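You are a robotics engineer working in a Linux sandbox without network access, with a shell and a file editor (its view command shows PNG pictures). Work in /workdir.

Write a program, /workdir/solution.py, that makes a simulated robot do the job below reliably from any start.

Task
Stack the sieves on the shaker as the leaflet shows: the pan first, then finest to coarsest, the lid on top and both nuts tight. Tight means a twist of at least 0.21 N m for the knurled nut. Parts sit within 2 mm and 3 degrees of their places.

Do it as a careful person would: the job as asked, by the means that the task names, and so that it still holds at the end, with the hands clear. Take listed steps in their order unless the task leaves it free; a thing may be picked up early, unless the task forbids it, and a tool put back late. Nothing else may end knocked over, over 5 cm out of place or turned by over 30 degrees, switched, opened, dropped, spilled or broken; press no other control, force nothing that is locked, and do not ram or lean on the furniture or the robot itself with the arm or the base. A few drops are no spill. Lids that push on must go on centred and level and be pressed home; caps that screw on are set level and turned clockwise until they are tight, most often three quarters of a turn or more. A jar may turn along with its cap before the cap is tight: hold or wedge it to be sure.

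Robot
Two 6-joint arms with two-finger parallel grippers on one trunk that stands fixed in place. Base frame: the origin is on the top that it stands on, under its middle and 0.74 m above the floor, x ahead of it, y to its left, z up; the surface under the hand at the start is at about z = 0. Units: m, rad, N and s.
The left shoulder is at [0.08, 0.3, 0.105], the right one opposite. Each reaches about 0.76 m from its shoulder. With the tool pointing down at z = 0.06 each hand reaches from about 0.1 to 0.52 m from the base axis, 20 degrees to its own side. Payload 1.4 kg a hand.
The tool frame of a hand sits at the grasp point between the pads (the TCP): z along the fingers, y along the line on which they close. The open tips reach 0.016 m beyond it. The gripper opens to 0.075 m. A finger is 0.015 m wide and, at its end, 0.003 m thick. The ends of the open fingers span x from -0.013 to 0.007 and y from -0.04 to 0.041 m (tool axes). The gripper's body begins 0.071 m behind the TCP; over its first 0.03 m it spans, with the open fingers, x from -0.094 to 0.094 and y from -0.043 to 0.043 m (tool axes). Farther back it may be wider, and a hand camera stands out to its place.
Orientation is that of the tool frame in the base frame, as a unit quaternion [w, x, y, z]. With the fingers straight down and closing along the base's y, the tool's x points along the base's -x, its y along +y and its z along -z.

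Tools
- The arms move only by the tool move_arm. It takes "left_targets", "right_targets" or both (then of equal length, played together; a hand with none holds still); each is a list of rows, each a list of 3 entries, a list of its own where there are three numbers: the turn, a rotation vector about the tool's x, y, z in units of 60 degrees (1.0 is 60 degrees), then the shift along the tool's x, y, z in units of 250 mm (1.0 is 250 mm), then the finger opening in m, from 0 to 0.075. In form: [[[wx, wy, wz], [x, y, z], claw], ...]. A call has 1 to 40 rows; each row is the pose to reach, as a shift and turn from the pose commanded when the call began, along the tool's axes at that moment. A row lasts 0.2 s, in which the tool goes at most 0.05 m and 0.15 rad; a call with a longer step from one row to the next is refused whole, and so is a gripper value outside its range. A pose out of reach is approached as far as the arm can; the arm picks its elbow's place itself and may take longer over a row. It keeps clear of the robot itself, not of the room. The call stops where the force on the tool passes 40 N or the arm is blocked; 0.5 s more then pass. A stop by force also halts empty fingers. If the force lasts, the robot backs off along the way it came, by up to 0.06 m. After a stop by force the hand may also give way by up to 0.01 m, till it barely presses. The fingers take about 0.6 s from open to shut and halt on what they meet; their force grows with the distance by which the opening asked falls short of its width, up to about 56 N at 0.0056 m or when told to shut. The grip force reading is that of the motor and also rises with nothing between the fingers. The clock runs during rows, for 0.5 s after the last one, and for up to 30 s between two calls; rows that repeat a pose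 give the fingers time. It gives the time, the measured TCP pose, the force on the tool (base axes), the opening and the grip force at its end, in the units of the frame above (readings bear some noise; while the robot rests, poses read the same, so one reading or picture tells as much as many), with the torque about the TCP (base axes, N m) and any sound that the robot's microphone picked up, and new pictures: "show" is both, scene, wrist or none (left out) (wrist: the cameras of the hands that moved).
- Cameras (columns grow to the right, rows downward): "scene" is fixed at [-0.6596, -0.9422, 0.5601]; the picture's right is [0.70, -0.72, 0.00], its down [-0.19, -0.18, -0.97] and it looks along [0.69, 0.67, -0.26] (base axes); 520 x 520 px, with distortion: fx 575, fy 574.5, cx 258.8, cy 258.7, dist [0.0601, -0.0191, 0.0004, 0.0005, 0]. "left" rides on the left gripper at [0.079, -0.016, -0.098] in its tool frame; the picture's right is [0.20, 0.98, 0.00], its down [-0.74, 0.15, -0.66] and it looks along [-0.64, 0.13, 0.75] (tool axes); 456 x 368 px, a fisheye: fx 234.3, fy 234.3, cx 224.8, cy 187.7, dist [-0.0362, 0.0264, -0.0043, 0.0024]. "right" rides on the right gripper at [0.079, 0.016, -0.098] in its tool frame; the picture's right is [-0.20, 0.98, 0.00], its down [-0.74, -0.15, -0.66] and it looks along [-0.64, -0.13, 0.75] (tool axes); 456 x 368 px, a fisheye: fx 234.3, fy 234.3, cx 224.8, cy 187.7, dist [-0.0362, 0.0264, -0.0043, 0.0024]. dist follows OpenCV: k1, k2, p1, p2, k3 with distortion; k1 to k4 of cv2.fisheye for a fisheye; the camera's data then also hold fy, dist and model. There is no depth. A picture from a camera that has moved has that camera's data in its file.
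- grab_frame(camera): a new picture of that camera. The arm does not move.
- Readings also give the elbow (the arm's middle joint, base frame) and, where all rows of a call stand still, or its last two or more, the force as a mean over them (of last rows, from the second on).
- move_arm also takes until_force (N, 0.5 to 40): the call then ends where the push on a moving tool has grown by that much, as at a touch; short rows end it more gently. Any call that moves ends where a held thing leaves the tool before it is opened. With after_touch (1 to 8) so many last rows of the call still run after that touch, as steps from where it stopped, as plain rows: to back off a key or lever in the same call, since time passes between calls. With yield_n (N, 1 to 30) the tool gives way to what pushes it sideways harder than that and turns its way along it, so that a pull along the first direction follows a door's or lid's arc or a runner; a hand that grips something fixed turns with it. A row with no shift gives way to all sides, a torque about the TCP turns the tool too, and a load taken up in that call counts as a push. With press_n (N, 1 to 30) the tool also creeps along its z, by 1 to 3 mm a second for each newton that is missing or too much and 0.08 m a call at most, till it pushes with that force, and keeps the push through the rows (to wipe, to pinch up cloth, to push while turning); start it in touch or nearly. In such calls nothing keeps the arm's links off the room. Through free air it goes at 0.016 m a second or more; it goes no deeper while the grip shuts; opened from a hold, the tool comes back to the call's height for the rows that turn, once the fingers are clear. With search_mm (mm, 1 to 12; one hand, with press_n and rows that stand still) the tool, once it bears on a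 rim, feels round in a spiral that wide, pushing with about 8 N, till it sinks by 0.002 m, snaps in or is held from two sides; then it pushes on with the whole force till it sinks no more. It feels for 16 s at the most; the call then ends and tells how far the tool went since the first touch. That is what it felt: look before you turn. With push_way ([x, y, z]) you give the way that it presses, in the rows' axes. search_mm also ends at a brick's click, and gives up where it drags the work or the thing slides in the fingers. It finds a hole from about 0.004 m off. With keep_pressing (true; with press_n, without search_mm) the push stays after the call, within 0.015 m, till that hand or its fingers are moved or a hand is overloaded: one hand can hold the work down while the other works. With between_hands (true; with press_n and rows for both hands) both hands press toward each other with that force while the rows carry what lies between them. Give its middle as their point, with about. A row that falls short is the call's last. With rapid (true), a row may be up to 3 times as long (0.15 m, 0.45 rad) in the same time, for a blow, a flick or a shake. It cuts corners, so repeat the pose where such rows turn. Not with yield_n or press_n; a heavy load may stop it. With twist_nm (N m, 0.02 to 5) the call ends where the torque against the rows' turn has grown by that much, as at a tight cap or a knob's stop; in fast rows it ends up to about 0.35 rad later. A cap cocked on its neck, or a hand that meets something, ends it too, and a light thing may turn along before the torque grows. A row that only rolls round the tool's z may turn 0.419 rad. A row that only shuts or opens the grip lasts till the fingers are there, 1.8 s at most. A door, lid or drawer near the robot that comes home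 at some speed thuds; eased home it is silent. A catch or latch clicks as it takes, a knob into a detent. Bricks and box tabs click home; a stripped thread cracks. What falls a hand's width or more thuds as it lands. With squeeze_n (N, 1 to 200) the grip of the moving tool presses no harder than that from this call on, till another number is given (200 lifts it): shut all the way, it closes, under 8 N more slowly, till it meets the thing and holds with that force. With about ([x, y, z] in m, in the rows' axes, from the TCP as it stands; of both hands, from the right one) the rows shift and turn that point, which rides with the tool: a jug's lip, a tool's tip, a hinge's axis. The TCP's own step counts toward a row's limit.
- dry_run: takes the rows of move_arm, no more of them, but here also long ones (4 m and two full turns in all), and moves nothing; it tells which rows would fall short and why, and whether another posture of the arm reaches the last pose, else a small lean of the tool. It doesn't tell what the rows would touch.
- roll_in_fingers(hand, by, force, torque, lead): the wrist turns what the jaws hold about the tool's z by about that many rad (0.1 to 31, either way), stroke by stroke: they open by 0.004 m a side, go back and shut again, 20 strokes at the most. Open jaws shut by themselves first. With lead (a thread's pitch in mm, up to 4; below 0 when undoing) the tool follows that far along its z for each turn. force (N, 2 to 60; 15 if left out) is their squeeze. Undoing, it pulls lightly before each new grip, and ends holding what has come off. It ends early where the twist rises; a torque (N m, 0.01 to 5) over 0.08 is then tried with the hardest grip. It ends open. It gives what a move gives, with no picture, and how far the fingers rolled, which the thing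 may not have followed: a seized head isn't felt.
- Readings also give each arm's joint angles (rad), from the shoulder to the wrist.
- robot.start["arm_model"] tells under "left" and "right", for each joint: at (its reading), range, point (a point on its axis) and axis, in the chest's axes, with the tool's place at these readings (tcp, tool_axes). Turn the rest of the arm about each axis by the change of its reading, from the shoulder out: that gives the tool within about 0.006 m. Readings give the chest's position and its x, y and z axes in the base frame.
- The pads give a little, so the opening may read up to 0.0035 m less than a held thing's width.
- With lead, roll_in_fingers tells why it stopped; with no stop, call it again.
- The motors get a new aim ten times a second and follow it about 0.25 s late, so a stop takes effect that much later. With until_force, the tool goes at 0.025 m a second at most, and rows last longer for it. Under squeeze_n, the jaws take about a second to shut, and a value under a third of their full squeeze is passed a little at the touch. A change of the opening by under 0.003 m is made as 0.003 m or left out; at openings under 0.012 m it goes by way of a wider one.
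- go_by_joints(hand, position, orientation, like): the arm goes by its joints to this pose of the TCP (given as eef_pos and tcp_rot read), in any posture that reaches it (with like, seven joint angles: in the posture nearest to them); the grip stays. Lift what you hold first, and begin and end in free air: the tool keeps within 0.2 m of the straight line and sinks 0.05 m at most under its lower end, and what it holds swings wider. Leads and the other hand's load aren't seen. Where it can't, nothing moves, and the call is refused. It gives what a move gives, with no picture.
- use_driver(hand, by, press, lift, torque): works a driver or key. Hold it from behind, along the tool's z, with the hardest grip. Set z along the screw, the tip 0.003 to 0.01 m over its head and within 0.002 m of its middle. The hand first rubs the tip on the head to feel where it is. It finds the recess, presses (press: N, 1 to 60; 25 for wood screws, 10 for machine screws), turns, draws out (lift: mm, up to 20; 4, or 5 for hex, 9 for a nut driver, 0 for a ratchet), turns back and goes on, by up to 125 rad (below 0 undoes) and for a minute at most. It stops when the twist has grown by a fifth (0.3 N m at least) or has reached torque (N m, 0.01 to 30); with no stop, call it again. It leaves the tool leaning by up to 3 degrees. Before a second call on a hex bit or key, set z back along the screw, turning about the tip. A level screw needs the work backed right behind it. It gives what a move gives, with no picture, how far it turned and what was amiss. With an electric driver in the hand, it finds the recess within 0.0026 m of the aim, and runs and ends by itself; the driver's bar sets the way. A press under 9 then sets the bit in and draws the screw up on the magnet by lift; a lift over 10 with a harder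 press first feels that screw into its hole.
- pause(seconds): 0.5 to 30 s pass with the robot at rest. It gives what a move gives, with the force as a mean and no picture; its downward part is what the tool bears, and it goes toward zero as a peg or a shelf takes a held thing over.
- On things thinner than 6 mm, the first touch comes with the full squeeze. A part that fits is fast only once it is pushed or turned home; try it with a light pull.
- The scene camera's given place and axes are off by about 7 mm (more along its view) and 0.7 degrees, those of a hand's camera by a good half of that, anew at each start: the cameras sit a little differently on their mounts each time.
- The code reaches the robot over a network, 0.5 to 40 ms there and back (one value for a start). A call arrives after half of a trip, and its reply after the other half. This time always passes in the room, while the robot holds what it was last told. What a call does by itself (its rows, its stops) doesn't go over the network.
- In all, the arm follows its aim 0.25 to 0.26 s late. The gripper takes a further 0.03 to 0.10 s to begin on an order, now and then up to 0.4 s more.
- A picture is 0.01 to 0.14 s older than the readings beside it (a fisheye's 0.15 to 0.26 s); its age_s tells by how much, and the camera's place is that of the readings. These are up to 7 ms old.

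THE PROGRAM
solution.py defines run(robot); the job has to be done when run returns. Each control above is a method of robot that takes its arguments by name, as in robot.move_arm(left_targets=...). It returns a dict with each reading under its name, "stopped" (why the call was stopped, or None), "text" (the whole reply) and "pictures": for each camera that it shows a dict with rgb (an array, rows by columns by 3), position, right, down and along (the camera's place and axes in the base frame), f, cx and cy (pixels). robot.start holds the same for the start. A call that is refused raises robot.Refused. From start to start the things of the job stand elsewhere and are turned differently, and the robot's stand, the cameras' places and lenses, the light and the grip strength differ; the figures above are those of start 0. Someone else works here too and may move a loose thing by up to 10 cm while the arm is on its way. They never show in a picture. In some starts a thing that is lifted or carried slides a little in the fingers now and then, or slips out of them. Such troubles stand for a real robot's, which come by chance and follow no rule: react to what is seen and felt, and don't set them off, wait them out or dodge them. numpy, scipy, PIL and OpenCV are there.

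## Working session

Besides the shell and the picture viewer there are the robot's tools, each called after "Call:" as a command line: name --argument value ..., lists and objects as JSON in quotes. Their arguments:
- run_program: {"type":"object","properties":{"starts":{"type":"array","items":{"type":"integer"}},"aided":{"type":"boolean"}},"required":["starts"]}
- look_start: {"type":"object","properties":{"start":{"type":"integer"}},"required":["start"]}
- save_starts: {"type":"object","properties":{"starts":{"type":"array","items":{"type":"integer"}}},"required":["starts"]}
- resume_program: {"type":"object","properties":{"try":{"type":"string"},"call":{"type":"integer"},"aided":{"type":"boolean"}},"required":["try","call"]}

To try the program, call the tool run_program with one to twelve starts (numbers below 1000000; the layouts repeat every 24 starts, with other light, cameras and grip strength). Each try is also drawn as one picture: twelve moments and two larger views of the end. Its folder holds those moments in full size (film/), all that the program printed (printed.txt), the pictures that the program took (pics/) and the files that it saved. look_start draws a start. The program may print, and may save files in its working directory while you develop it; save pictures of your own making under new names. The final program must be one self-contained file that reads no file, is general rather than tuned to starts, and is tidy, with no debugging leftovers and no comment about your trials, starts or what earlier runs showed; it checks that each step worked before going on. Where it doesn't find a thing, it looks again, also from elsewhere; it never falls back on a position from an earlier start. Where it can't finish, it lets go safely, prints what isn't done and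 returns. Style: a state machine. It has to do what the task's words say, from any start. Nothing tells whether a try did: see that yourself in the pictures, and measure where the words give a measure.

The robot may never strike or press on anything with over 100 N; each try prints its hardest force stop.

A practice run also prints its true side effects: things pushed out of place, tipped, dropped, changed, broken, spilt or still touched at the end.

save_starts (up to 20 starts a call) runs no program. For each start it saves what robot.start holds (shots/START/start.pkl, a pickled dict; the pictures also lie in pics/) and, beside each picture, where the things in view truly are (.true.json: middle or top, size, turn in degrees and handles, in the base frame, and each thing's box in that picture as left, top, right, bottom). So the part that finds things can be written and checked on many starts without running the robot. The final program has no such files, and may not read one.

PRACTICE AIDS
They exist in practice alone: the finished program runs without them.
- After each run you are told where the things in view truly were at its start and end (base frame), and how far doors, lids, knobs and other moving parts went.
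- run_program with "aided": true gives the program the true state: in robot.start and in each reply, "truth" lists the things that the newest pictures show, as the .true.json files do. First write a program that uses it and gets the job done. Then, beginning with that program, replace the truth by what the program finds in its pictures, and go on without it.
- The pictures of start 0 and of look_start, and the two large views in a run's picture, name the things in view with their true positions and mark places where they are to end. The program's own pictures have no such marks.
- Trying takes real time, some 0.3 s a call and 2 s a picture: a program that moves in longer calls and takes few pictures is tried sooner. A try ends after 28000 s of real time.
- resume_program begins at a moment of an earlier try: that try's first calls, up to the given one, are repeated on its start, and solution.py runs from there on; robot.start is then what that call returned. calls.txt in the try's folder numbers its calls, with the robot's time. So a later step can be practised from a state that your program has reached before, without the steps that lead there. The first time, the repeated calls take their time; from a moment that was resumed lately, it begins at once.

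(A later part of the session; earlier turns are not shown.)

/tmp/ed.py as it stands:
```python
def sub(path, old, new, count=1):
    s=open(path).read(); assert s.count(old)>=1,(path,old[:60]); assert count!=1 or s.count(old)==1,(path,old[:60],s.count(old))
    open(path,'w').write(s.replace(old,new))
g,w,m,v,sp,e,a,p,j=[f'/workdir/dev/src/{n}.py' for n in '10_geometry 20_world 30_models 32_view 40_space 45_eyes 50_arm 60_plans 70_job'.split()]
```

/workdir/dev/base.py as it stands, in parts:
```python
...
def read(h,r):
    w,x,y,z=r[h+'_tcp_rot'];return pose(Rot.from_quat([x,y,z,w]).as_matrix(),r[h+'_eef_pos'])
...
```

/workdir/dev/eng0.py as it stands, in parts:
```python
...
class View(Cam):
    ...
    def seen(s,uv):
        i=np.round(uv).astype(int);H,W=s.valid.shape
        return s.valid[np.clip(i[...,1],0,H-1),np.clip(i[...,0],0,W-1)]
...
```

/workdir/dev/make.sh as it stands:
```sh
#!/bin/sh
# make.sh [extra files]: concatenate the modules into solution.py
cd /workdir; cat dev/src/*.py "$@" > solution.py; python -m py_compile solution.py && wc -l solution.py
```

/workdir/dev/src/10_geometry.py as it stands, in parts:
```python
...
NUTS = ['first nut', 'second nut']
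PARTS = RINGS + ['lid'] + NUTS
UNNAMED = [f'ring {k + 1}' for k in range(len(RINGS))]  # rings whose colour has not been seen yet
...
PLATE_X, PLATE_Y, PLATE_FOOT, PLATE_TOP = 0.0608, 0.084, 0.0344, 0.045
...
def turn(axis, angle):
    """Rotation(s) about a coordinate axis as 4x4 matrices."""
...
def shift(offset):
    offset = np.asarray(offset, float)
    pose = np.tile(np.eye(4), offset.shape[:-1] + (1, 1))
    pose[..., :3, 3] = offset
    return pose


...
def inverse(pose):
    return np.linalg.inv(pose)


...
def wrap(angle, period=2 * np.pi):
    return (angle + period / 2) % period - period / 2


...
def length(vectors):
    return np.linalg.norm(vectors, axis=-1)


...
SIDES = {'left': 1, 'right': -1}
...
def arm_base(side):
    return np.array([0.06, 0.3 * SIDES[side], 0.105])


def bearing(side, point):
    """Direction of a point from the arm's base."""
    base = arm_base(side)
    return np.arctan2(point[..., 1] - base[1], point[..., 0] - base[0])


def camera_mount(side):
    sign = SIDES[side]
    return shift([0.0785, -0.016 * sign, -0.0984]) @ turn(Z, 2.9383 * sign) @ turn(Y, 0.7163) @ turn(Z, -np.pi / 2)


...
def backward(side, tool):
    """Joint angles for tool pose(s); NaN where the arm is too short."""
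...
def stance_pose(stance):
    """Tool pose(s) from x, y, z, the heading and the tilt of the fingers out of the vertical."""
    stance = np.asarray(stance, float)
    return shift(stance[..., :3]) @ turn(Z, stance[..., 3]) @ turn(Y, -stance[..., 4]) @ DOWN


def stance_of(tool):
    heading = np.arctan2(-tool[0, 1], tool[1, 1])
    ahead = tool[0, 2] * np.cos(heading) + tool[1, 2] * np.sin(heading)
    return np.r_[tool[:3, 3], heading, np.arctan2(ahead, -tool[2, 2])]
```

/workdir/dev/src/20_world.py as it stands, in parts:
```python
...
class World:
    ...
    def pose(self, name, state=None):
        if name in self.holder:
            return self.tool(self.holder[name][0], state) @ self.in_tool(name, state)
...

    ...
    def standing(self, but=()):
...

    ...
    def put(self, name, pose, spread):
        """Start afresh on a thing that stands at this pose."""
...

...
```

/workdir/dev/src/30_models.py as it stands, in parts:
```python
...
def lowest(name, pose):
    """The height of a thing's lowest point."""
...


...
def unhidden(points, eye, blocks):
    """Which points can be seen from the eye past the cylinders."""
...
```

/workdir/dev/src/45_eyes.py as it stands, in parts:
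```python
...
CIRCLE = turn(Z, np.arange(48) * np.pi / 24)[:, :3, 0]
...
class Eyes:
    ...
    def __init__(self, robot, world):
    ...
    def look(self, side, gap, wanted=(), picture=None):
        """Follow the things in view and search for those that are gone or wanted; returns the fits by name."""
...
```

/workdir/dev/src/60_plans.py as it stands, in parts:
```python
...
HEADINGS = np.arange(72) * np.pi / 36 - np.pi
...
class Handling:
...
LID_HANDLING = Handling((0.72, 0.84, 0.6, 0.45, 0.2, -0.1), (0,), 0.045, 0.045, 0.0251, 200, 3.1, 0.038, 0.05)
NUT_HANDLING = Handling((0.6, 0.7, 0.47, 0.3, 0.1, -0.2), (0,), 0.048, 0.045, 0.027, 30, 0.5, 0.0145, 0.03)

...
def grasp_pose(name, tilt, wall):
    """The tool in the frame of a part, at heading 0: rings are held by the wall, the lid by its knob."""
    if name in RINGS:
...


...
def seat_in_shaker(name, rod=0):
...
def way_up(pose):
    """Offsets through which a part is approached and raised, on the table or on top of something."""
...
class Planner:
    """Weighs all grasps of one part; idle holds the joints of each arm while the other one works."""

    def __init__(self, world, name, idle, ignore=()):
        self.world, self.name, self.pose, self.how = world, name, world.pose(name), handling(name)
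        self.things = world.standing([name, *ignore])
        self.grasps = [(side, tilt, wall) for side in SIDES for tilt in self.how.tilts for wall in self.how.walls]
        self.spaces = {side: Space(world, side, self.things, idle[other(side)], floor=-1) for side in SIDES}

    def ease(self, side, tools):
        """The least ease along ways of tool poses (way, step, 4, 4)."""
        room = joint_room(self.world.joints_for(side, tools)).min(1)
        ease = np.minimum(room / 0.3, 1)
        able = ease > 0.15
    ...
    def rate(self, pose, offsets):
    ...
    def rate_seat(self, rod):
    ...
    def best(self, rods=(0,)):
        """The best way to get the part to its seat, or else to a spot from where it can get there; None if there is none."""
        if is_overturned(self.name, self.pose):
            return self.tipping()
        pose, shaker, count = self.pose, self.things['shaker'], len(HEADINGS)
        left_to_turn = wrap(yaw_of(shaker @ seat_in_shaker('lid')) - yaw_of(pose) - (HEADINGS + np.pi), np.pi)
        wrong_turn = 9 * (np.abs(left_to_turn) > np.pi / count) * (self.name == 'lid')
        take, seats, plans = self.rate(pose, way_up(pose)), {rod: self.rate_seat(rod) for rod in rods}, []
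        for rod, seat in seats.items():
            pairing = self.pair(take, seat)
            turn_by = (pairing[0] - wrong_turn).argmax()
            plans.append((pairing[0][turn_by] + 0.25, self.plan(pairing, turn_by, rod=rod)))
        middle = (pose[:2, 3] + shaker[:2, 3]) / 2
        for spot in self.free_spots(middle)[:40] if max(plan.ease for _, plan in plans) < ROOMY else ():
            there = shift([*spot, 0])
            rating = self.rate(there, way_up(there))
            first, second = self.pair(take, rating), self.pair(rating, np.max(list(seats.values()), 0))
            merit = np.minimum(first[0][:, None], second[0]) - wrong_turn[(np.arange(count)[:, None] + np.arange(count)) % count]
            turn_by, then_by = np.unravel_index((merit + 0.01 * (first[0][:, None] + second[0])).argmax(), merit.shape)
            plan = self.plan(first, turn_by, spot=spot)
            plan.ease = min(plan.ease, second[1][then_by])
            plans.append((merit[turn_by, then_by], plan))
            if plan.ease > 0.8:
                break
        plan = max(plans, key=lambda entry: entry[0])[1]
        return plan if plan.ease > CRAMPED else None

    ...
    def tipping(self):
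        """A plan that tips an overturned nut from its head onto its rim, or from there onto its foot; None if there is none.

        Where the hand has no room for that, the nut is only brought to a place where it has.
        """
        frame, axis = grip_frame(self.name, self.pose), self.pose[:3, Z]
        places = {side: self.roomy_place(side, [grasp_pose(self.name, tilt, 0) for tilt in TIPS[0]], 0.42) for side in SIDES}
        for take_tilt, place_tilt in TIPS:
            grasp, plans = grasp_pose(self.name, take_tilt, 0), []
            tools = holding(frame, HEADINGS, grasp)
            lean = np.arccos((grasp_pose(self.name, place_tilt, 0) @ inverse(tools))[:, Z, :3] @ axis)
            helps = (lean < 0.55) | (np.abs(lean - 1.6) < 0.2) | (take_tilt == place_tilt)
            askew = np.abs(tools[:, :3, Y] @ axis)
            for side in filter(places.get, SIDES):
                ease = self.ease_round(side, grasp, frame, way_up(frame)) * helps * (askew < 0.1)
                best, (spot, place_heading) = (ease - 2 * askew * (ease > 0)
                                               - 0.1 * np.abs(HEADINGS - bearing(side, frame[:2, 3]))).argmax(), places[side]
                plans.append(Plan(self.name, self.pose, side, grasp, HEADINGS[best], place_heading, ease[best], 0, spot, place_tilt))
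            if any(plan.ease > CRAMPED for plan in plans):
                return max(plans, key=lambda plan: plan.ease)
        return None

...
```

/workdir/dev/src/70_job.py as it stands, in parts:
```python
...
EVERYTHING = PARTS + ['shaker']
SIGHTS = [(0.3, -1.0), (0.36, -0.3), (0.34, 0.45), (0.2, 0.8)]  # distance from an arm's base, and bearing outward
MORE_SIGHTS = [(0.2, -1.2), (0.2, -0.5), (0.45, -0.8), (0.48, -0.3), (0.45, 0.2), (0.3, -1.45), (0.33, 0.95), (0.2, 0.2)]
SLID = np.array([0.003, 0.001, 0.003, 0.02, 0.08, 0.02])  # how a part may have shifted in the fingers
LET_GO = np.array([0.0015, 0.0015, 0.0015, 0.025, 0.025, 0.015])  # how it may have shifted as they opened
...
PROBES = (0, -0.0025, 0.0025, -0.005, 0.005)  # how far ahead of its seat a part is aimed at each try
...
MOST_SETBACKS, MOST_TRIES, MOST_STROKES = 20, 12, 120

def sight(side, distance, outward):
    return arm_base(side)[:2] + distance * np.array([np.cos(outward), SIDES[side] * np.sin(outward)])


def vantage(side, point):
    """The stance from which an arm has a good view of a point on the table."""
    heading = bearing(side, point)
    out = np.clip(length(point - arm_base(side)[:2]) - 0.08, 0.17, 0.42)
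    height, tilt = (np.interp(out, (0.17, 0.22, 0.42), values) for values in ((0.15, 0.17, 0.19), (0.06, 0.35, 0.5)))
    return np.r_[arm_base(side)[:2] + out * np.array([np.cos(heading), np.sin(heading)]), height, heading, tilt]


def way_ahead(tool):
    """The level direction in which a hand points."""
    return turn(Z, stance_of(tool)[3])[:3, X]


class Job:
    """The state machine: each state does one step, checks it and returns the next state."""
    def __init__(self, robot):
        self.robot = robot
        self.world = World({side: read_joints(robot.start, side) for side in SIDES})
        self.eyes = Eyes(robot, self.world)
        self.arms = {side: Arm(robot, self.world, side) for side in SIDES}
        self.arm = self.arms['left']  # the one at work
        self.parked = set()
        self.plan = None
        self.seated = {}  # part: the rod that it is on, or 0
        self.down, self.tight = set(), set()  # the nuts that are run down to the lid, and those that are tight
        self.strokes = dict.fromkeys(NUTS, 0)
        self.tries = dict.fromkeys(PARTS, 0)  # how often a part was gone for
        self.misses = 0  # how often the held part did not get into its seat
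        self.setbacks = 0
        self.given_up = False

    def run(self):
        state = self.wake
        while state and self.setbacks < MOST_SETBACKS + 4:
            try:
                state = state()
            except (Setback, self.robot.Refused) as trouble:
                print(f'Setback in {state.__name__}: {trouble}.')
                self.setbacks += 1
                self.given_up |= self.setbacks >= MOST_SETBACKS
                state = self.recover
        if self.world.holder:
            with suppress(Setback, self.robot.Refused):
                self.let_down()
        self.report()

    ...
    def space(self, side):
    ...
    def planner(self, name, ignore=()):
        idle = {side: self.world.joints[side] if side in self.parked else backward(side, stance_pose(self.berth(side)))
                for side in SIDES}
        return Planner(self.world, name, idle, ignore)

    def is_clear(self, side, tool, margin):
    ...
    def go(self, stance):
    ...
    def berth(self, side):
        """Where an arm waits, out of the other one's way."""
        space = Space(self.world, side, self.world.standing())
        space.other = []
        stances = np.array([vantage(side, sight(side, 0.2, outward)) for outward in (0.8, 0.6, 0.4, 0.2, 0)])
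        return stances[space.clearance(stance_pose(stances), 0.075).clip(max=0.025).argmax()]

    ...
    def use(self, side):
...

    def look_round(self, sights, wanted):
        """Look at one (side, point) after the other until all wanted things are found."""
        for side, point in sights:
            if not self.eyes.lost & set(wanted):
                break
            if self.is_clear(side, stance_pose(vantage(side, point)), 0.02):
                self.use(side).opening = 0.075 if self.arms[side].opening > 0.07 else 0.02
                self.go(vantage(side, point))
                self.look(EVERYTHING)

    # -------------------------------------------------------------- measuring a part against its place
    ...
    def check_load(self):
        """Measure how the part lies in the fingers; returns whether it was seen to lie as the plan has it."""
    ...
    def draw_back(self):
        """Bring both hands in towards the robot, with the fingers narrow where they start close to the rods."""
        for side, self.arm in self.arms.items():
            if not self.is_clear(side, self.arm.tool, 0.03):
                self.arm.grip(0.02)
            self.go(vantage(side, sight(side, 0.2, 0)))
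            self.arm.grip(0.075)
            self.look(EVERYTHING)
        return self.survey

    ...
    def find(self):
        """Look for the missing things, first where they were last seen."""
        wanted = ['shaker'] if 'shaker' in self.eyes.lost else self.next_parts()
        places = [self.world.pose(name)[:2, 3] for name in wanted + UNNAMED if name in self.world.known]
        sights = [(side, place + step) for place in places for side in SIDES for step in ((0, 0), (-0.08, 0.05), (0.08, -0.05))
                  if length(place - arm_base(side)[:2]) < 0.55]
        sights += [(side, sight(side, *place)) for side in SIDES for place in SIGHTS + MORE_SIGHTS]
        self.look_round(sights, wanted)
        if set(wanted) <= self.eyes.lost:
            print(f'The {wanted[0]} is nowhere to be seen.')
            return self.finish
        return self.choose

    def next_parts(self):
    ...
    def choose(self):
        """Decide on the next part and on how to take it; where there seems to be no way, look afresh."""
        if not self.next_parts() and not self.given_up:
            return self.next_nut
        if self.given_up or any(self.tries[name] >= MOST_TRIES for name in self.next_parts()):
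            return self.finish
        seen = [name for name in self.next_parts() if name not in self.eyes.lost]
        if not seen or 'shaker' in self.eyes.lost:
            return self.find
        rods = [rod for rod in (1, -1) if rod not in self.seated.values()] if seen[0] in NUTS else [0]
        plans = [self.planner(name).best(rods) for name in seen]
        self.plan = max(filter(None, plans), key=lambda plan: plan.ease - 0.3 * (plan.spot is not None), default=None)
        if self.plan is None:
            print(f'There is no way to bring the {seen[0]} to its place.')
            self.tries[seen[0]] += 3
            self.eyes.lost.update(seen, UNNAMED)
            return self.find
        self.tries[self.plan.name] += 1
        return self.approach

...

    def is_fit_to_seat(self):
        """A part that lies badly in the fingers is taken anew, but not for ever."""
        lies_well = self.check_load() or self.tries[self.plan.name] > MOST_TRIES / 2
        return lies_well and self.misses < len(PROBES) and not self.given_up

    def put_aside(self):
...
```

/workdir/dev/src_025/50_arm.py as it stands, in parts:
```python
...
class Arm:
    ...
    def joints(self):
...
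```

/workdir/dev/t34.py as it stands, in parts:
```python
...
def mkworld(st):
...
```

```bash
cd /workdir; cat > /tmp/e1.py <<'EOF'
exec(open('/tmp/ed.py').read())
sub(j,'''def vantage(side, point):
    """The stance from which an arm has a good view of a point on the table."""
    heading = bearing(side, point)
    out = np.clip(length(point - arm_base(side)[:2]) - 0.08, 0.17, 0.42)
    height, tilt = (np.interp(out, (0.17, 0.22, 0.42), values) for values in ((0.15, 0.17, 0.19), (0.06, 0.35, 0.5)))
    return np.r_[arm_base(side)[:2] + out * np.array([np.cos(heading), np.sin(heading)]), height, heading, tilt]
''','''def vantage(side, point, swivel=0):
    """The stance from which an arm has a good view of a point on the table, straight on or swivelled round it."""
    distance, heading = length(point - arm_base(side)[:2]), bearing(side, point) + swivel
    out = np.clip(distance - 0.08, 0.17, 0.42)
    height, tilt = (np.interp(out, (0.17, 0.22, 0.42), values) for values in ((0.15, 0.17, 0.19), (0.06, 0.35, 0.5)))
    return np.r_[point - (distance - out) * np.array([np.cos(heading), np.sin(heading)]), height, heading, tilt]
''')
sub(j,'''def sight(side, distance, outward):
    return arm_base(side)[:2] + distance * np.array([np.cos(outward), SIDES[side] * np.sin(outward)])


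''','')
sub(j,'''def way_ahead(tool):''','''def sight(side, distance, outward):
    return vantage(side, arm_base(side)[:2] + distance * np.array([np.cos(outward), SIDES[side] * np.sin(outward)]))


def way_ahead(tool):''')
sub(j,"np.array([vantage(side, sight(side, 0.2, outward)) for","np.array([sight(side, 0.2, outward) for")
sub(j,"self.go(vantage(side, sight(side, 0.2, 0)))","self.go(sight(side, 0.2, 0))")
sub(j,'''    def look_round(self, sights, wanted):
        """Look at one (side, point) after the other until all wanted things are found."""
        for side, point in sights:
            if not self.eyes.lost & set(wanted):
                break
            if self.is_clear(side, stance_pose(vantage(side, point)), 0.02):
                self.use(side).opening = 0.075 if self.arms[side].opening > 0.07 else 0.02
                self.go(vantage(side, point))
                self.look(EVERYTHING)
''','''    def views_of(self, place):
        """Views (side, stance) of a place on the table; those that are near and have little in the way come first."""
        area, posts = np.r_[place, 0.02] + 0.06 * CIRCLE, self.space('left').posts

        def drawback(view):
            eye = (stance_pose(view[1]) @ camera_mount(view[0]))[:3, 3]
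            return length(eye[:2] - place) - unhidden(area, eye, posts).mean()

        return sorted([(side, vantage(side, place + step, swivel)) for side in SIDES for step, swivel in AROUND
                       if length(place - arm_base(side)[:2]) < 0.65], key=drawback)

    def look_round(self, views, wanted):
        """Take one view (side, stance) after the other until all wanted things are found."""
        for side, stance in views:
            if not self.eyes.lost & set(wanted):
                break
            if self.is_clear(side, stance_pose(stance), 0.02):
                self.use(side).opening = 0.075 if self.arms[side].opening > 0.07 else 0.02
                self.go(stance)
                self.look(EVERYTHING)
''')
sub(j,'''        """Look for the missing things, first where they were last seen."""
        wanted = ['shaker'] if 'shaker' in self.eyes.lost else self.next_parts()
        places = [self.world.pose(name)[:2, 3] for name in wanted + UNNAMED if name in self.world.known]
        sights = [(side, place + step) for place in places for side in SIDES for step in ((0, 0), (-0.08, 0.05), (0.08, -0.05))
                  if length(place - arm_base(side)[:2]) < 0.55]
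        sights += [(side, sight(side, *place)) for side in SIDES for place in SIGHTS + MORE_SIGHTS]
        self.look_round(sights, wanted)
''','''        """Look for the missing things, first where they were last seen or fell, then all over the table."""
        wanted = ['shaker'] if 'shaker' in self.eyes.lost else self.next_parts()
        places = {**self.eyes.fallen, **{name: pose[:2, 3] for name, pose in self.world.standing().items()}}
        views = [view for name in wanted + UNNAMED if name in places for view in self.views_of(places[name])]
        self.look_round(views + [(side, sight(side, *place)) for side in SIDES for place in SIGHTS + MORE_SIGHTS], wanted)
''')
sub(j,'''SLID = np''','''AROUND = [((0, 0), 0), ((0, 0), 0.9), ((0, 0), -0.9), ((-0.08, 0.05), 0), ((0.08, -0.05), 0)]  # offset and swivel of views of a place
SLID = np''')
sub(j,'''    def is_fit_to_seat(self):
        """A part that lies badly in the fingers is taken anew, but not for ever."""
        lies_well = self.check_load() or self.tries[self.plan.name] > MOST_TRIES / 2
        return lies_well and self.misses < len(PROBES) and not self.given_up
''','''    def is_fit_to_seat(self):
        """A part that lies badly in the fingers, or has missed its seat too often, is to be taken anew."""
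        return self.check_load() and self.misses < len(PROBES) and not self.given_up
''')
# failed plans
sub(j,'''        self.misses = 0  # how often the held part did not get into its seat
''','''        self.failed = []  # the plans that came to grief before the part was in the fingers
        self.misses = 0  # how often the held part did not get into its seat
''')
sub(j,"return Planner(self.world, name, idle, ignore)","return Planner(self.world, name, idle, ignore, self.failed)")
sub(j,'''                self.setbacks += 1
                self.given_up |=''','''                if state in (self.approach, self.take):
                    self.failed.append(self.plan)
                self.setbacks += 1
                self.given_up |=''')
sub(j,'''            self.tries[seen[0]] += 3
''','''            self.tries[seen[0]] += 3
            self.failed.clear()
''')
sub(p,'''    def __init__(self, world, name, idle, ignore=()):
''','''    def __init__(self, world, name, idle, ignore=(), failed=()):
''')
sub(p,'''floor=-1) for side in SIDES}
''','''floor=-1) for side in SIDES}
        self.trust = {side: np.ones(len(HEADINGS)) for side in SIDES}  # less at headings that have failed on the part as it lies
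        for plan in failed:
            if plan.name == name and length(plan.pose[:3, 3] - self.pose[:3, 3]) < 0.02:
                self.trust[plan.side][np.abs(wrap(HEADINGS - plan.heading)) < 0.5] *= 0.6
''')
sub(p,'''        take, seats, plans = self.rate(pose, way_up(pose)), {rod: self.rate_seat(rod) for rod in rods}, []
''','''        take = self.rate(pose, way_up(pose)) * [self.trust[side] for side, _, _ in self.grasps]
        seats, plans = {rod: self.rate_seat(rod) for rod in rods}, []
''')
sub(p,"way_up(frame)) * helps * (askew < 0.1)","way_up(frame)) * self.trust[side] * helps * (askew < 0.1)")
EOF
python /tmp/e1.py && ./dev/make.sh; cat dev/lib.py; cat dev/t53.py | head -40; cat dev/t56.py
```

```text
2180 solution.py
import glob,pickle,json,time,sys,os
exec(compile(''.join(open(f).read() for f in sorted(glob.glob('/workdir/dev/src/*.py'))),'src','exec'))
np.set_printoptions(precision=4,suppress=True,linewidth=200)
def loadpic(path):
    p=json.load(open(path[:-4]+'.json'));p['rgb']=cv2.imread(path)[...,::-1].copy();return p
def overlay(v,items,sc=3,box=None,text=''):
    im=cv2.resize(np.clip(v.rgb,0,255).astype(np.uint8)[...,::-1],None,fx=sc,fy=sc,interpolation=cv2.INTER_CUBIC)
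    for name,pose,edges in items:
        e=v.visible(name,pose,edges)
        if len(e)<2: continue
        px,n,st=v.project(e,pose);o,t=v.offsets(e,px,n,.8)
        for p,k in zip(px,t): cv2.circle(im,tuple(np.round(((p+.5)*sc-.5)*16).astype(int)),12,(0,255,0) if k>.45 else (0,0,255),-1,cv2.LINE_AA,4)
    if box: im=im[box[1]*sc:box[3]*sc,box[0]*sc:box[2]*sc].copy()
    cv2.putText(im,text,(5,15),0,.5,(255,0,255),1);return im
def tile(ims,cols,out='/workdir/view/a.png'):
    h=max(i.shape[0] for i in ims);w=max(i.shape[1] for i in ims);M=np.zeros((h*((len(ims)+cols-1)//cols),w*cols,3),np.uint8)
    for k,i in enumerate(ims): M[k//cols*h:k//cols*h+i.shape[0],k%cols*w:k%cols*w+i.shape[1]]=i
    cv2.imwrite(out,M)
def getp(k): return globals()[k] if isinstance(k,str) else (CIRCLES.get(k[0]) or globals()[k[0]])[k[1]]
def setp(k,v):
    if isinstance(k,str): globals()[k]=v
    else: (CIRCLES.get(k[0]) or globals()[k[0]])[k[1]]=v
def tune(obs,free,reaches=(2.5,1.8,1.3,1,.8,.8),sd=.003,nominal=None):
    """obs: list of [view, [(name, T_world, edgefn or None)], camera pose inverse (world in cam), prior sd(6)] ; free: constants"""
    p0=np.array([getp(k) for k in free]);T0=nominal or [o[2].copy() for o in obs];n=len(free)
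    for reach in reaches:
        H=np.eye(n)/sd**2;g=-(np.array([getp(k) for k in free])-p0)/sd**2;back=[];sc=[]
        for o,t0 in zip(obs,T0):
            v,items,T,ps=o;Hh=np.zeros((n+6,n+6));gg=np.zeros(n+6);tw=ts=1e-9
            for name,P,fn in items:
                pose=T@P;eye=inverse(pose)[:3,3];f=(lambda:thing_edges(name,eye)) if fn is None else fn
                e=f();m=v.shows(carry(pose,e[:,0]),name);e0=e[m]
                if len(e0)<5: continue
                px,nr,st=v.project(e0,pose);off,tr=v.offsets(e0,px,nr,reach);J=[]
                for k in free:
                    x=getp(k);setp(k,x+1e-7);e1=f();setp(k,x)
                    J.append(((v.pixels(carry(pose,e1[m][:,0]))-px)*nr).sum(1)/1e-7 if len(e1)==len(e) else 0*off)
                M=v.motion(e0,pose,nr);M[:,3:]+=np.cross(pose[:3,3]-T[:3,3],M[:,:3]);J=np.c_[np.array(J).T.reshape(len(off),n),M];W=J.T*tr*np.minimum(st/3,1)/(1.2*reach)**2
                Hh+=W@J;gg+=W@off;tw+=tr@st;ts+=st.sum()
            S=np.linalg.inv(ps) if np.ndim(ps)==2 else np.diag(1/np.square(ps));Hh[n:,n:]+=S;gg[n:]-=S@step_between(t0,T);A=np.linalg.inv(Hh[n:,n:]);B=Hh[:n,n:]
            H+=Hh[:n,:n]-B@A@B.T;g+=gg[:n]-B@A@gg[n:];back.append((A,B,gg[n:]));sc.append(tw/ts)
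        d=np.linalg.solve(H,g) if n else g
        for k,x in zip(free,d): setp(k,getp(k)+x)
        for o,(A,B,gg) in zip(obs,back): o[2]=nudge(o[2],A@(gg-B.T@d))
    e=np.sqrt(np.diag(np.linalg.inv(H))) if n else []
    print(' '.join(f"{k if isinstance(k,str) else k[0]+str(k[1])}={getp(k)*1000:.2f}({s*1000:.2f})" for k,s in zip(free,e)),'score %.2f..%.2f..%.2f'%(min(sc),np.median(sc),max(sc)))
    return sc
def world0(side,q):
    w=World({s:np.array(q) for s in SIDES})
    w.mean[w.slot['left','zero']]=np.radians([0,-.48,.75,-3,-.68,2.45]);w.mean[w.slot['right','zero']]=np.radians([.6,-.3,.5,-2,.4,1.2])
    w.mean[w.slot['left','base']]=[-.011,.0038,0];w.mean[w.slot['right','base']]=[-.005,0,0]
    w.mean[w.slot['left','mount']]=np.array([-2.6,0,-.2,-5,2.5,1.8])/1000;w.mean[w.slot['right','mount']]=np.array([1.7,-2.9,3.1,1,2.5,-6.4])/1000
    return w
TNAME={'sieve pan':'pan','clamp lid':'lid'}
def truth_poses(truth):
    out={};nuts=list(NUTS)
    for t in truth:
        n=TNAME.get(t['name'],t['name'])
        if n=='knurled nut': n=nuts.pop(0)
        if n not in PARTS: continue
        h=NUT_H if n in NUTS else KNOB_TOP if n=='lid' else RING_H
        z=t['centre'][2]-h/2
        out[n]=upright([*t['centre'][:2],0 if abs(z)<.0015 else z,0,0,np.radians(t['yaw']) if n=='lid' else 0])
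    return out
def pcov(pose,lat=.003,rot=.02): return np.diag([lat**2]*3+[rot**2]*3)
def circ(*names): return [(n,i) for n in names for i in (0,1)]
# tipping planner over positions and attitudes
__name__='x';exec(open('/workdir/dev/t34.py').read())
rng=np.random.default_rng(0);cnt={}
for st in (0,2,6,15):
    w=mkworld(st)
    for n in PARTS[:7]: w.put(n,w.pose('shaker')@seat_in_shaker(n),[0]*6)
    n=NUTS[0]
    for k in range(8):
        xy=np.array([rng.uniform(.12,.48),rng.uniform(-.45,.5)])
        if length(xy-SH[st])<.11 or min(length(xy-arm_base(s)[:2]) for s in SIDES)<.1: continue
        P=turn(Z,rng.uniform(0,6.28))@turn(Y,(np.pi,np.pi/2)[k%2]);P=shift([*xy,-lowest(n,P)])@P;out=f'{st} {xy.round(2)} {lean_of(P):.1f}:';t=time.time()
        for _ in range(5):
            w.put(n,P,[0]*6);p=Planner(w,n,w.joints).best([1,-1])
            if p is None: out+=' NONE';break
            out+=f' {p.side[0].upper()}{stance_of(p.grasp)[4]:.1f}>{p.place_tilt}/{p.ease:.2f}'+('' if p.spot is None else f'@{p.spot.round(2)} h{p.heading:.1f}>{p.place_heading:.1f}')
            if p.place_tilt is None: break
            Q=stance_pose([0,0,0,p.place_heading,p.place_tilt])@inverse(holding(grip_frame(n,P),p.heading,p.grasp))@P
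            l=lean_of(Q);way=np.arctan2(Q[1,2],Q[0,2]);P=turn(Z,way)@turn(Y,0 if l<.7 else np.pi/2 if l<2 else np.pi);P=shift([*p.spot,-lowest(n,P)])@P
        print(out,f'{time.time()-t:.0f}s',flush=True)
# search_fallen for rings / lid on the logged looks after drops, against the truth
exec(open('/workdir/dev/replay.py').read())
part=int(sys.argv[1]);ims=[]
for d in sorted(glob.glob('/workdir/runs/026_*'))[part::2]:
    E=entries(d+'/log.pkl');count={};T={}
    for k,e in enumerate(E):
        for t in e['truth'] or []: T[TNAME.get(t['name'],t['name'])]=t
        for n in e['eyes']['fallen']:
            if n in NUTS or n in e['world']['holder']: continue
            key=(n,tuple(e['eyes']['fallen'][n].round(3)));count[key]=count.get(key,0)+1
            if count[key]>(14 if d.endswith('39') else 3) or d.endswith('46') and k>40: continue
            w,y=restore(e);y.lost.add(n);w.forget(n);v=view_of(e,w,y);f={};t0=time.time();y.search_fallen(v,e['side'],n,f)
            t=T.get(n);P=shift(np.array(t['centre'])-[0,0,.017]);sh=v.share(n,inverse(w.camera(e['side']))@P)
            s=f"{d[-2:]} {k} {e['tag']} {n} true tilt {t.get('tilt')} share {sh:.2f} {time.time()-t0:.0f}s"
            if f:
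                Q=w.pose(n);err=length(carry(Q,[.017*UP])[0]-t['centre']);s+=f' -> score {f[n].score:.2f} lean {np.degrees(lean_of(Q)):.0f} err {1000*err:.0f}'+(' GHOST' if err>.03 else '')
                if err>.03: ims.append(overlay(v,[(n,f[n].pose,None)],1,text=f'{d[-2:]} {k}'))
            print(s,flush=True)
if ims: tile(ims[:6],3,f'/workdir/view/{"ab"[part]}.png')
```

```bash
cd /workdir; cat > /tmp/e2.py <<'EOF'
exec(open('/tmp/ed.py').read())
sub(j,'''            if self.is_clear(side, stance_pose(stance), 0.02):
                self.use(side).opening = 0.075 if self.arms[side].opening > 0.07 else 0.02
                self.go(stance)
                self.look(EVERYTHING)
''','''            view = (side, *stance.round(2))
            if view not in self.unreached and self.is_clear(side, stance_pose(stance), 0.02):
                self.use(side).opening = 0.075 if self.arms[side].opening > 0.07 else 0.02
                self.unreached.add(view)
                self.go(stance)
                self.unreached.remove(view)
                self.look(EVERYTHING)
''')
sub(j,'''        self.misses = 0  # how''','''        self.unreached = set()  # the views that an arm did not get to
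        self.misses = 0  # how''')
EOF
python /tmp/e2.py && ./dev/make.sh; cat dev/t34.py
cat > dev/t57.py <<'EOF'
# views of places, and plans for nuts on the shaker plate
__name__='x';exec(open('/workdir/dev/t34.py').read())
def mkjob(w):
    job=Job.__new__(Job);job.world=w;job.parked=set();job.failed=[]
    job.arms={s:type('A',(),dict(opening=.075))() for s in SIDES}
    for s in SIDES: w.joints[s]=backward(s,stance_pose(job.berth(s)))
    return job
for st in (0,2,6,15):
    w=mkworld(st)
    for n in PARTS[:7]: w.put(n,w.pose('shaker')@seat_in_shaker(n),[0]*6)
    job=mkjob(w);c=w.pose('shaker')[:2,3];print(st,c)
    for off in ((.14,0),(.12,.12),(.12,-.12),(-.13,0),(0,.16)):
        V=job.views_of(c+off);area=np.r_[c+off,.02]+.06*CIRCLE;posts=job.space('left').posts
        print('  ',off,[(s[0],round(float(unhidden(area,(stance_pose(t)@camera_mount(s))[:3,3],posts).mean()),1)) for s,t in V if job.is_clear(s,stance_pose(t),.02)],len(V))
    for rel in ((-.048,-.058),(-.055,-.084),(-.045,.062),(.048,-.058),(.05,.07),(-.03,.075)):
        for lean in (0,np.pi):
            P=turn(Y,lean);P=w.pose('shaker')@shift([*rel,PLATE_TOP-lowest(NUTS[0],P)])@P;w.put(NUTS[0],P,[0]*6)
            t=time.time();p=job.planner(NUTS[0]).best([1,-1]);print('   ',rel,round(lean),p and f'{p.side} tilt {stance_of(p.grasp)[4]:.2f} h {p.heading:.2f} ease {p.ease:.2f} spot {p.spot} {p.place_tilt}',f'{time.time()-t:.0f}s',flush=True)
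EOF
export OMP_NUM_THREADS=1 OPENBLAS_NUM_THREADS=1; timeout 550 python dev/t57.py
```

```text
2184 solution.py
exec(open('/workdir/dev/lib.py').read())
SH={0:(.368,.010),1:(.36,.105),2:(.320,.112),3:(.37,.207),4:(.374,.209),5:(.37,.01),6:(.369,-.184),7:(.374,.105),8:(.365,.062),9:(.37,.01),10:(.37,-.04),11:(.373,.11),12:(.374,.212),13:(.378,.109),14:(.36,.01),15:(.372,.31),16:(.369,-.091),17:(.37,.209),18:(.36,.01),19:(.37,.06),20:(.361,.103),21:(.38,-.09),22:(.355,.11),23:(.37,.01)}
def layout(st):
    T={};nuts=[]
    for f in glob.glob(f'/workdir/shots/{st}/pics/*.true.json'):
        tr=json.load(open(f));tr=tr if isinstance(tr,list) else tr.get('things',tr)
        for n,P in truth_poses(tr).items():
            if n in NUTS:
                if all(length(P[:2,3]-Q[:2,3])>.01 for Q in nuts): nuts.append(P)
            else: T[n]=P
    T.update(zip(NUTS,nuts));return T
def mkworld(st):
    w=World({s:np.zeros(6) for s in SIDES})
    for s in SIDES: w.joints[s]=backward(s,stance_pose(vantage(s,sight(s,.2,.8 if SH[st][1]>-.1 or s=='right' else .2))))
    for n,P in layout(st).items(): w.put(n,P,[0]*6);w.sites.append(P[:2,3])
    w.put('shaker',shift([*SH[st],0]),[0]*6);return w
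if __name__=='__main__':
  for st in map(int,sys.argv[1:]):
    w=mkworld(st);rods=[1,-1];out=f'{st}:';t=time.time()
    for n in PARTS:
        if n not in w.known: continue
        for k in range(3):
            p=Planner(w,n,w.joints).best(rods if n in NUTS else (0,))
            if p is None: out+=f' {n[:3]}:NONE';break
            out+=f' {n[:3]}:{p.side[0].upper()}{stance_of(p.grasp)[4]:.1f}/{p.ease:.1f}'+('' if p.spot is None else f'>{p.spot.round(2)}')
            if p.spot is None: break
            w.put(n,shift([*p.spot,0])@turn(Z,yaw_of(w.pose(n))+p.place_heading-p.heading),[0]*6)
        rod=p.rod if p else (rods[0] if n in NUTS else 0)
        w.put(n,w.pose('shaker')@seat_in_shaker(n,rod),[0]*6)
        if rod: rods.remove(rod)
    print(out,f'{time.time()-t:.0f}s',flush=True)Traceback (most recent call last):
  File "/workdir/dev/t57.py", line 9, in <module>
    w=mkworld(st)
  File "<string>", line 14, in mkworld
  File "src", line 1625, in vantage
ValueError: operands could not be broadcast together with shapes (5,) (2,) 
```

```bash
cd /workdir; sed -i 's/stance_pose(vantage(s,sight(s,.2,\(.*\))))$/stance_pose(sight(s,.2,\1)))/' dev/t34.py; grep -n "sight(" dev/t34.py; export OMP_NUM_THREADS=1 OPENBLAS_NUM_THREADS=1; timeout 550 python dev/t57.py
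```

```text
14:    for s in SIDES: w.joints[s]=backward(s,stance_pose(sight(s,.2,.8 if SH[st][1]>-.1 or s=='right' else .2))))Traceback (most recent call last):
  File "/workdir/dev/t57.py", line 2, in <module>
    __name__='x';exec(open('/workdir/dev/t34.py').read())
                 ~~~~^^^^^^^^^^^^^^^^^^^^^^^^^^^^^^^^^^^^
  File "<string>", line 14
    for s in SIDES: w.joints[s]=backward(s,stance_pose(sight(s,.2,.8 if SH[st][1]>-.1 or s=='right' else .2))))
                                                                                                              ^
SyntaxError: unmatched ')'
```

```bash
cd /workdir; sed -i '14s/))))$/)))/' dev/t34.py; export OMP_NUM_THREADS=1 OPENBLAS_NUM_THREADS=1; timeout 550 python dev/t57.py
```

```text
0 [0.368 0.01 ]
   (0.14, 0) [] 10
   (0.12, 0.12) [('l', 1.0), ('l', 1.0)] 10
   (0.12, -0.12) [('r', 1.0), ('r', 1.0)] 10
   (-0.13, 0) [('r', 1.0), ('l', 1.0), ('r', 1.0), ('r', 1.0), ('l', 1.0)] 10
   (0, 0.16) [('l', 1.0), ('l', 1.0), ('l', 1.0), ('r', 1.0)] 10
    (-0.048, -0.058) 0 None 6s
    (-0.048, -0.058) 3 right tilt 0.80 h 0.70 ease 0.35 spot [ 0.26 -0.12] -0.6 0s
    (-0.055, -0.084) 0 right tilt 0.70 h 0.70 ease 0.72 spot None None 0s
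    (-0.055, -0.084) 3 right tilt 0.80 h 0.96 ease 0.78 spot [ 0.26 -0.12] -0.6 0s
    (-0.045, 0.062) 0 None 4s
    (-0.045, 0.062) 3 left tilt 0.80 h -0.70 ease 0.31 spot [0.26 0.16] -0.6 0s
    (0.048, -0.058) 0 None 3s
    (0.048, -0.058) 3 right tilt -0.60 h -1.31 ease 0.32 spot [ 0.26 -0.12] 0.8 0s
    (0.05, 0.07) 0 None 3s
    (0.05, 0.07) 3 left tilt -0.60 h 1.31 ease 0.41 spot [0.26 0.16] 0.8 0s
    (-0.03, 0.075) 0 None 3s
    (-0.03, 0.075) 3 None 0s
2 [0.32  0.112]
   (0.14, 0) [('l', 1.0), ('r', 1.0)] 10
   (0.12, 0.12) [('l', 1.0), ('l', 1.0)] 5
   (0.12, -0.12) [('r', 1.0), ('r', 1.0)] 10
   (-0.13, 0) [('l', 1.0), ('l', 1.0), ('r', 1.0), ('r', 1.0)] 10
   (0, 0.16) [('l', 1.0), ('l', 1.0), ('l', 1.0), ('r', 1.0)] 10
    (-0.048, -0.058) 0 None 4s
    (-0.048, -0.058) 3 right tilt 0.80 h 0.70 ease 0.35 spot [ 0.22 -0.04] -0.6 1s
    (-0.055, -0.084) 0 right tilt 0.70 h 0.79 ease 0.69 spot None None 0s
    (-0.055, -0.084) 3 right tilt 0.80 h 0.96 ease 0.78 spot [ 0.22 -0.04] -0.6 1s
    (-0.045, 0.062) 0 None 3s
    (-0.045, 0.062) 3 left tilt 0.80 h -0.70 ease 0.31 spot [0.26 0.36] -0.6 1s
    (0.048, -0.058) 0 None 5s
    (0.048, -0.058) 3 right tilt -0.60 h -1.31 ease 0.32 spot [ 0.26 -0.08] 0.8 1s
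    (0.05, 0.07) 0 None 5s
    (0.05, 0.07) 3 left tilt -0.60 h 1.13 ease 0.42 spot [0.42 0.32] 0.8 0s
    (-0.03, 0.075) 0 None 3s
    (-0.03, 0.075) 3 None 1s
6 [ 0.369 -0.184]
   (0.14, 0) [('r', 1.0)] 5
   (0.12, 0.12) [('l', 1.0), ('l', 1.0), ('l', 1.0)] 10
   (0.12, -0.12) [('r', 1.0), ('r', 1.0)] 5
   (-0.13, 0) [('r', 1.0), ('r', 1.0), ('r', 1.0), ('l', 1.0), ('l', 1.0), ('l', 1.0)] 10
   (0, 0.16) [('l', 1.0), ('r', 1.0), ('l', 1.0), ('l', 1.0), ('l', 1.0), ('r', 1.0), ('l', 1.0)] 10
    (-0.048, -0.058) 0 None 3s
    (-0.048, -0.058) 3 right tilt 0.80 h 0.70 ease 0.35 spot [ 0.22 -0.2 ] -0.6 0s
    (-0.055, -0.084) 0 right tilt 0.70 h 0.70 ease 0.72 spot None None 0s
    (-0.055, -0.084) 3 right tilt 0.80 h 0.96 ease 0.78 spot [ 0.22 -0.2 ] -0.6 0s
    (-0.045, 0.062) 0 None 4s
    (-0.045, 0.062) 3 left tilt 0.80 h -0.70 ease 0.31 spot [ 0.26 -0.  ] -0.6 0s
    (0.048, -0.058) 0 None 3s
    (0.048, -0.058) 3 right tilt -0.60 h -1.40 ease 0.32 spot [ 0.22 -0.2 ] 0.8 1s
    (0.05, 0.07) 0 None 3s
    (0.05, 0.07) 3 left tilt -0.60 h 1.22 ease 0.41 spot [0.3  0.04] 0.8 0s
    (-0.03, 0.075) 0 None 4s
    (-0.03, 0.075) 3 None 0s
15 [0.372 0.31 ]
   (0.14, 0) [] 5
   (0.12, 0.12) [('l', 1.0)] 5
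   (0.12, -0.12) [('l', 1.0), ('l', 1.0)] 5
   (-0.13, 0) [('l', 1.0), ('r', 1.0), ('r', 1.0)] 10
   (0, 0.16) [('l', 1.0), ('l', 1.0)] 5
    (-0.048, -0.058) 0 None 3s
    (-0.048, -0.058) 3 left tilt 0.80 h 0.70 ease 0.35 spot [0.18 0.16] -0.6 1s
    (-0.055, -0.084) 0 left tilt 0.70 h 0.70 ease 0.72 spot None None 0s
    (-0.055, -0.084) 3 left tilt 0.80 h 0.96 ease 0.78 spot [0.3  0.08] -0.6 1s
    (-0.045, 0.062) 0 None 3s
    (-0.045, 0.062) 3 left tilt 0.80 h -0.70 ease 0.31 spot [0.18 0.44] -0.6 1s
    (0.048, -0.058) 0 None 3s
    (0.048, -0.058) 3 None 1s
    (0.05, 0.07) 0 None 3s
    (0.05, 0.07) 3 left tilt -0.60 h 1.75 ease 0.31 spot [0.18 0.44] 0.8 1s
    (-0.03, 0.075) 0 None 3s
    (-0.03, 0.075) 3 None 1ssrc:1578: RuntimeWarning: invalid value encountered in arccos
```

```bash
cd /workdir; cat > /tmp/e3.py <<'EOF'
exec(open('/tmp/ed.py').read())
sub(p,"NUT_HANDLING = Handling((0.6, 0.7, 0.47,","NUT_HANDLING = Handling((0.6, 0.7, 0.82, 0.47,")
sub(p,"lean = np.arccos((grasp_pose(self.name, place_tilt, 0) @ inverse(tools))[:, Z, :3] @ axis)","lean = np.arccos(np.clip((grasp_pose(self.name, place_tilt, 0) @ inverse(tools))[:, Z, :3] @ axis, -1, 1))")
EOF
python /tmp/e3.py && ./dev/make.sh; export OMP_NUM_THREADS=1 OPENBLAS_NUM_THREADS=1; (timeout 550 python dev/t57.py | grep " 0 " | head -14) & timeout 550 python dev/t34.py 0 1 2 3 4 5 6 7 8 9 10 11 12 13 14 15 16 17 18 19 20 21 22 23; wait
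```

```text
2184 solution.py
0: pan:R0.6/1.0 blu:L0.6/0.8 gre:R0.6/0.8 yel:L0.6/0.8 red:L0.6/0.8 bla:L0.6/0.8 lid:R0.8/1.0 fir:R0.7/0.7 sec:L0.7/0.7 2s
1: pan:R0.6/1.0 blu:R0.8/0.8 gre:R0.6/0.8 yel:L0.6/0.8 red:L0.6/0.8 bla:L0.6/0.8 lid:R0.7/1.0>[ 0.42 -0.16] lid:L0.8/1.0 fir:L0.7/0.7 sec:L0.7/0.7 2s
2: pan:R0.6/1.0 blu:L0.8/0.8 gre:L0.6/0.8 yel:L0.6/0.8 red:L0.6/0.8 bla:L0.6/0.8 lid:L0.8/1.0 fir:L0.7/0.7 sec:L0.7/0.7 2s
3: pan:L0.6/0.9 blu:L0.8/0.8 gre:L0.6/0.8 yel:L0.6/0.8 red:L0.6/0.8 bla:L0.6/0.8 lid:R0.7/1.0>[ 0.42 -0.04] lid:L0.8/1.0 fir:L0.7/0.7 sec:L0.7/0.7 2s
4: pan:L0.6/0.9 blu:L0.6/0.8 gre:L0.8/0.8 yel:L0.6/0.8 red:L0.6/0.8 bla:L0.6/0.8 lid:L0.8/1.0 fir:R0.8/0.5>[0.22 0.24] fir:L0.7/0.7 sec:L0.7/0.7 5s
5: pan:R0.6/1.0 blu:L0.6/0.8 gre:L0.6/0.8 yel:R0.8/0.8>[0.22 0.12] yel:R0.6/0.8 red:L0.6/0.8 bla:L0.6/0.8 lid:R0.8/1.0 fir:L0.7/0.7 sec:R0.7/0.7 11s
6: pan:R0.6/1.0 blu:L0.8/0.8 gre:R0.6/0.8 yel:R0.8/0.7 red:R0.6/0.8 bla:R0.6/0.8 lid:R0.8/1.0 fir:R0.7/0.7 sec:R0.7/0.7 2s
7: pan:R0.6/1.0 blu:L0.6/0.8 gre:R0.6/0.8 yel:L0.6/0.8 red:L0.6/0.8 bla:L0.6/0.8 lid:R0.7/1.0>[ 0.42 -0.12] lid:L0.7/1.0 fir:L0.7/0.7 sec:L0.7/0.7 2s
8: pan:R0.6/0.9 blu:L0.6/0.8 gre:L0.6/0.8 yel:L0.6/0.8 red:L0.6/0.8 bla:L0.6/0.8 lid:R0.8/0.8 fir:R0.7/0.7 sec:L0.7/0.7 3s
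9: pan:R0.6/1.0 blu:R0.6/0.8 gre:L0.6/0.8 yel:L0.6/0.8 red:L0.6/0.8 bla:L0.6/0.8 lid:R0.8/1.0 fir:L0.7/0.7 3s
10: pan:R0.6/1.0 blu:L0.6/0.8 gre:R0.6/0.8 yel:L0.6/0.8 red:L0.6/0.8 bla:L0.6/0.8 lid:R0.8/1.0 fir:R0.7/0.7 sec:L0.7/0.7 3s
11: pan:R0.6/1.0 blu:L0.6/0.8 gre:L0.6/0.8 yel:L0.6/0.8 red:L0.6/0.8 bla:L0.6/0.8 lid:R0.7/1.0>[ 0.42 -0.12] lid:L0.7/1.0 fir:R0.8/0.7 sec:L0.7/0.7 3s
12: pan:R0.8/0.9 blu:L0.6/0.8 gre:L0.6/0.8 yel:L0.6/0.8 red:L0.6/0.8 bla:L0.6/0.8 lid:L0.8/1.0 fir:L0.7/0.7 sec:R0.6/0.7>[0.26 0.12] sec:L0.7/0.7 9s
13: pan:R0.6/1.0 blu:L0.6/0.8 gre:L0.6/0.8 yel:L0.6/0.8 red:L0.6/0.8 bla:L0.6/0.8 lid:R0.7/1.0>[ 0.42 -0.16] lid:L0.8/1.0 fir:R0.8/0.7 sec:L0.7/0.7 3s
14: pan:R0.6/1.0 blu:L0.6/0.8 gre:L0.6/0.8 yel:L0.6/0.8 red:L0.6/0.8 bla:L0.6/0.8 lid:R0.8/1.0 fir:R0.7/0.7 sec:L0.7/0.7 3s
15: pan:L0.8/1.0 blu:L0.6/0.8 gre:L0.6/0.8 yel:L0.6/0.8 red:L0.6/0.8 bla:L0.6/0.8 lid:L0.8/1.0 fir:L0.7/0.7 3s
16: pan:R0.6/1.0 blu:R0.6/0.8 gre:L0.6/0.8 yel:L0.6/0.8 red:L0.8/0.8 bla:L0.8/0.8 lid:R0.7/1.0 fir:R0.7/0.7 sec:R0.7/0.7 3s
17: pan:L0.6/0.9 blu:L0.6/0.8 gre:L0.8/0.8 yel:L0.6/0.8 red:L0.6/0.8 bla:L0.6/0.8 lid:L0.8/1.0 fir:L0.6/0.6 sec:L0.7/0.7 2s
18: pan:R0.6/1.0 blu:R0.6/0.8 gre:R0.6/0.8 yel:L0.6/0.8 red:L0.6/0.8 bla:L0.6/0.8 lid:R0.8/1.0 fir:L0.7/0.7 sec:R0.7/0.7 3s
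19: pan:R0.6/1.0 blu:R0.6/0.8 gre:R0.6/0.8 yel:L0.6/0.8 red:L0.6/0.8 bla:L0.6/0.8 lid:R0.8/0.8 fir:R0.7/0.7 sec:L0.7/0.6 3s
20: pan:R0.6/1.0 blu:L0.8/0.7 gre:L0.6/0.8 yel:L0.6/0.8 red:L0.6/0.8 bla:L0.6/0.8 lid:R0.7/1.0>[ 0.42 -0.12] lid:L0.7/1.0 fir:L0.7/0.7 sec:L0.7/0.7 3s
21: pan:R0.6/1.0 blu:L0.6/0.8 gre:R0.6/0.8 yel:L0.6/0.8 red:R0.6/0.8 bla:L0.8/0.8 lid:R0.8/1.0 fir:L0.8/0.7 sec:R0.7/0.7 3s
22: pan:R0.6/1.0 blu:L0.6/0.8 gre:L0.6/0.8 yel:L0.6/0.8 red:L0.6/0.8 bla:L0.6/0.8 lid:L0.8/0.7 fir:L0.7/0.7 sec:R0.8/0.7 3s
23: pan:R0.6/1.0 blu:R0.6/0.8 gre:L0.6/0.8 yel:L0.6/0.8 red:L0.6/0.8 bla:L0.6/0.8 lid:R0.8/1.0 fir:R0.7/0.7 sec:L0.7/0.7 3s
    (-0.048, -0.058) 0 right tilt 0.82 h 0.70 ease 0.42 spot None None 5s
    (-0.055, -0.084) 0 right tilt 0.82 h 0.70 ease 0.74 spot None None 0s
    (-0.045, 0.062) 0 left tilt 0.82 h -0.70 ease 0.38 spot None None 4s
    (0.048, -0.058) 0 None 5s
    (0.05, 0.07) 0 None 7s
    (-0.03, 0.075) 0 left tilt 0.82 h -0.87 ease 0.32 spot None None 7s
    (-0.048, -0.058) 0 right tilt 0.82 h 0.70 ease 0.42 spot None None 7s
    (-0.055, -0.084) 0 right tilt 0.82 h 0.70 ease 0.74 spot None None 0s
    (-0.045, 0.062) 0 left tilt 0.82 h -0.70 ease 0.38 spot None None 6s
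    (0.048, -0.058) 0 None 7s
    (0.05, 0.07) 0 None 6s
    (-0.03, 0.075) 0 left tilt 0.82 h -0.87 ease 0.32 spot None None 6s
    (-0.048, -0.058) 0 right tilt 0.82 h 0.70 ease 0.42 spot None None 6s
    (-0.055, -0.084) 0 right tilt 0.82 h 0.70 ease 0.74 spot None None 0s
```

```bash
cd /workdir; ./dev/make.sh dev/logger.py
```

```text
2269 solution.py
```

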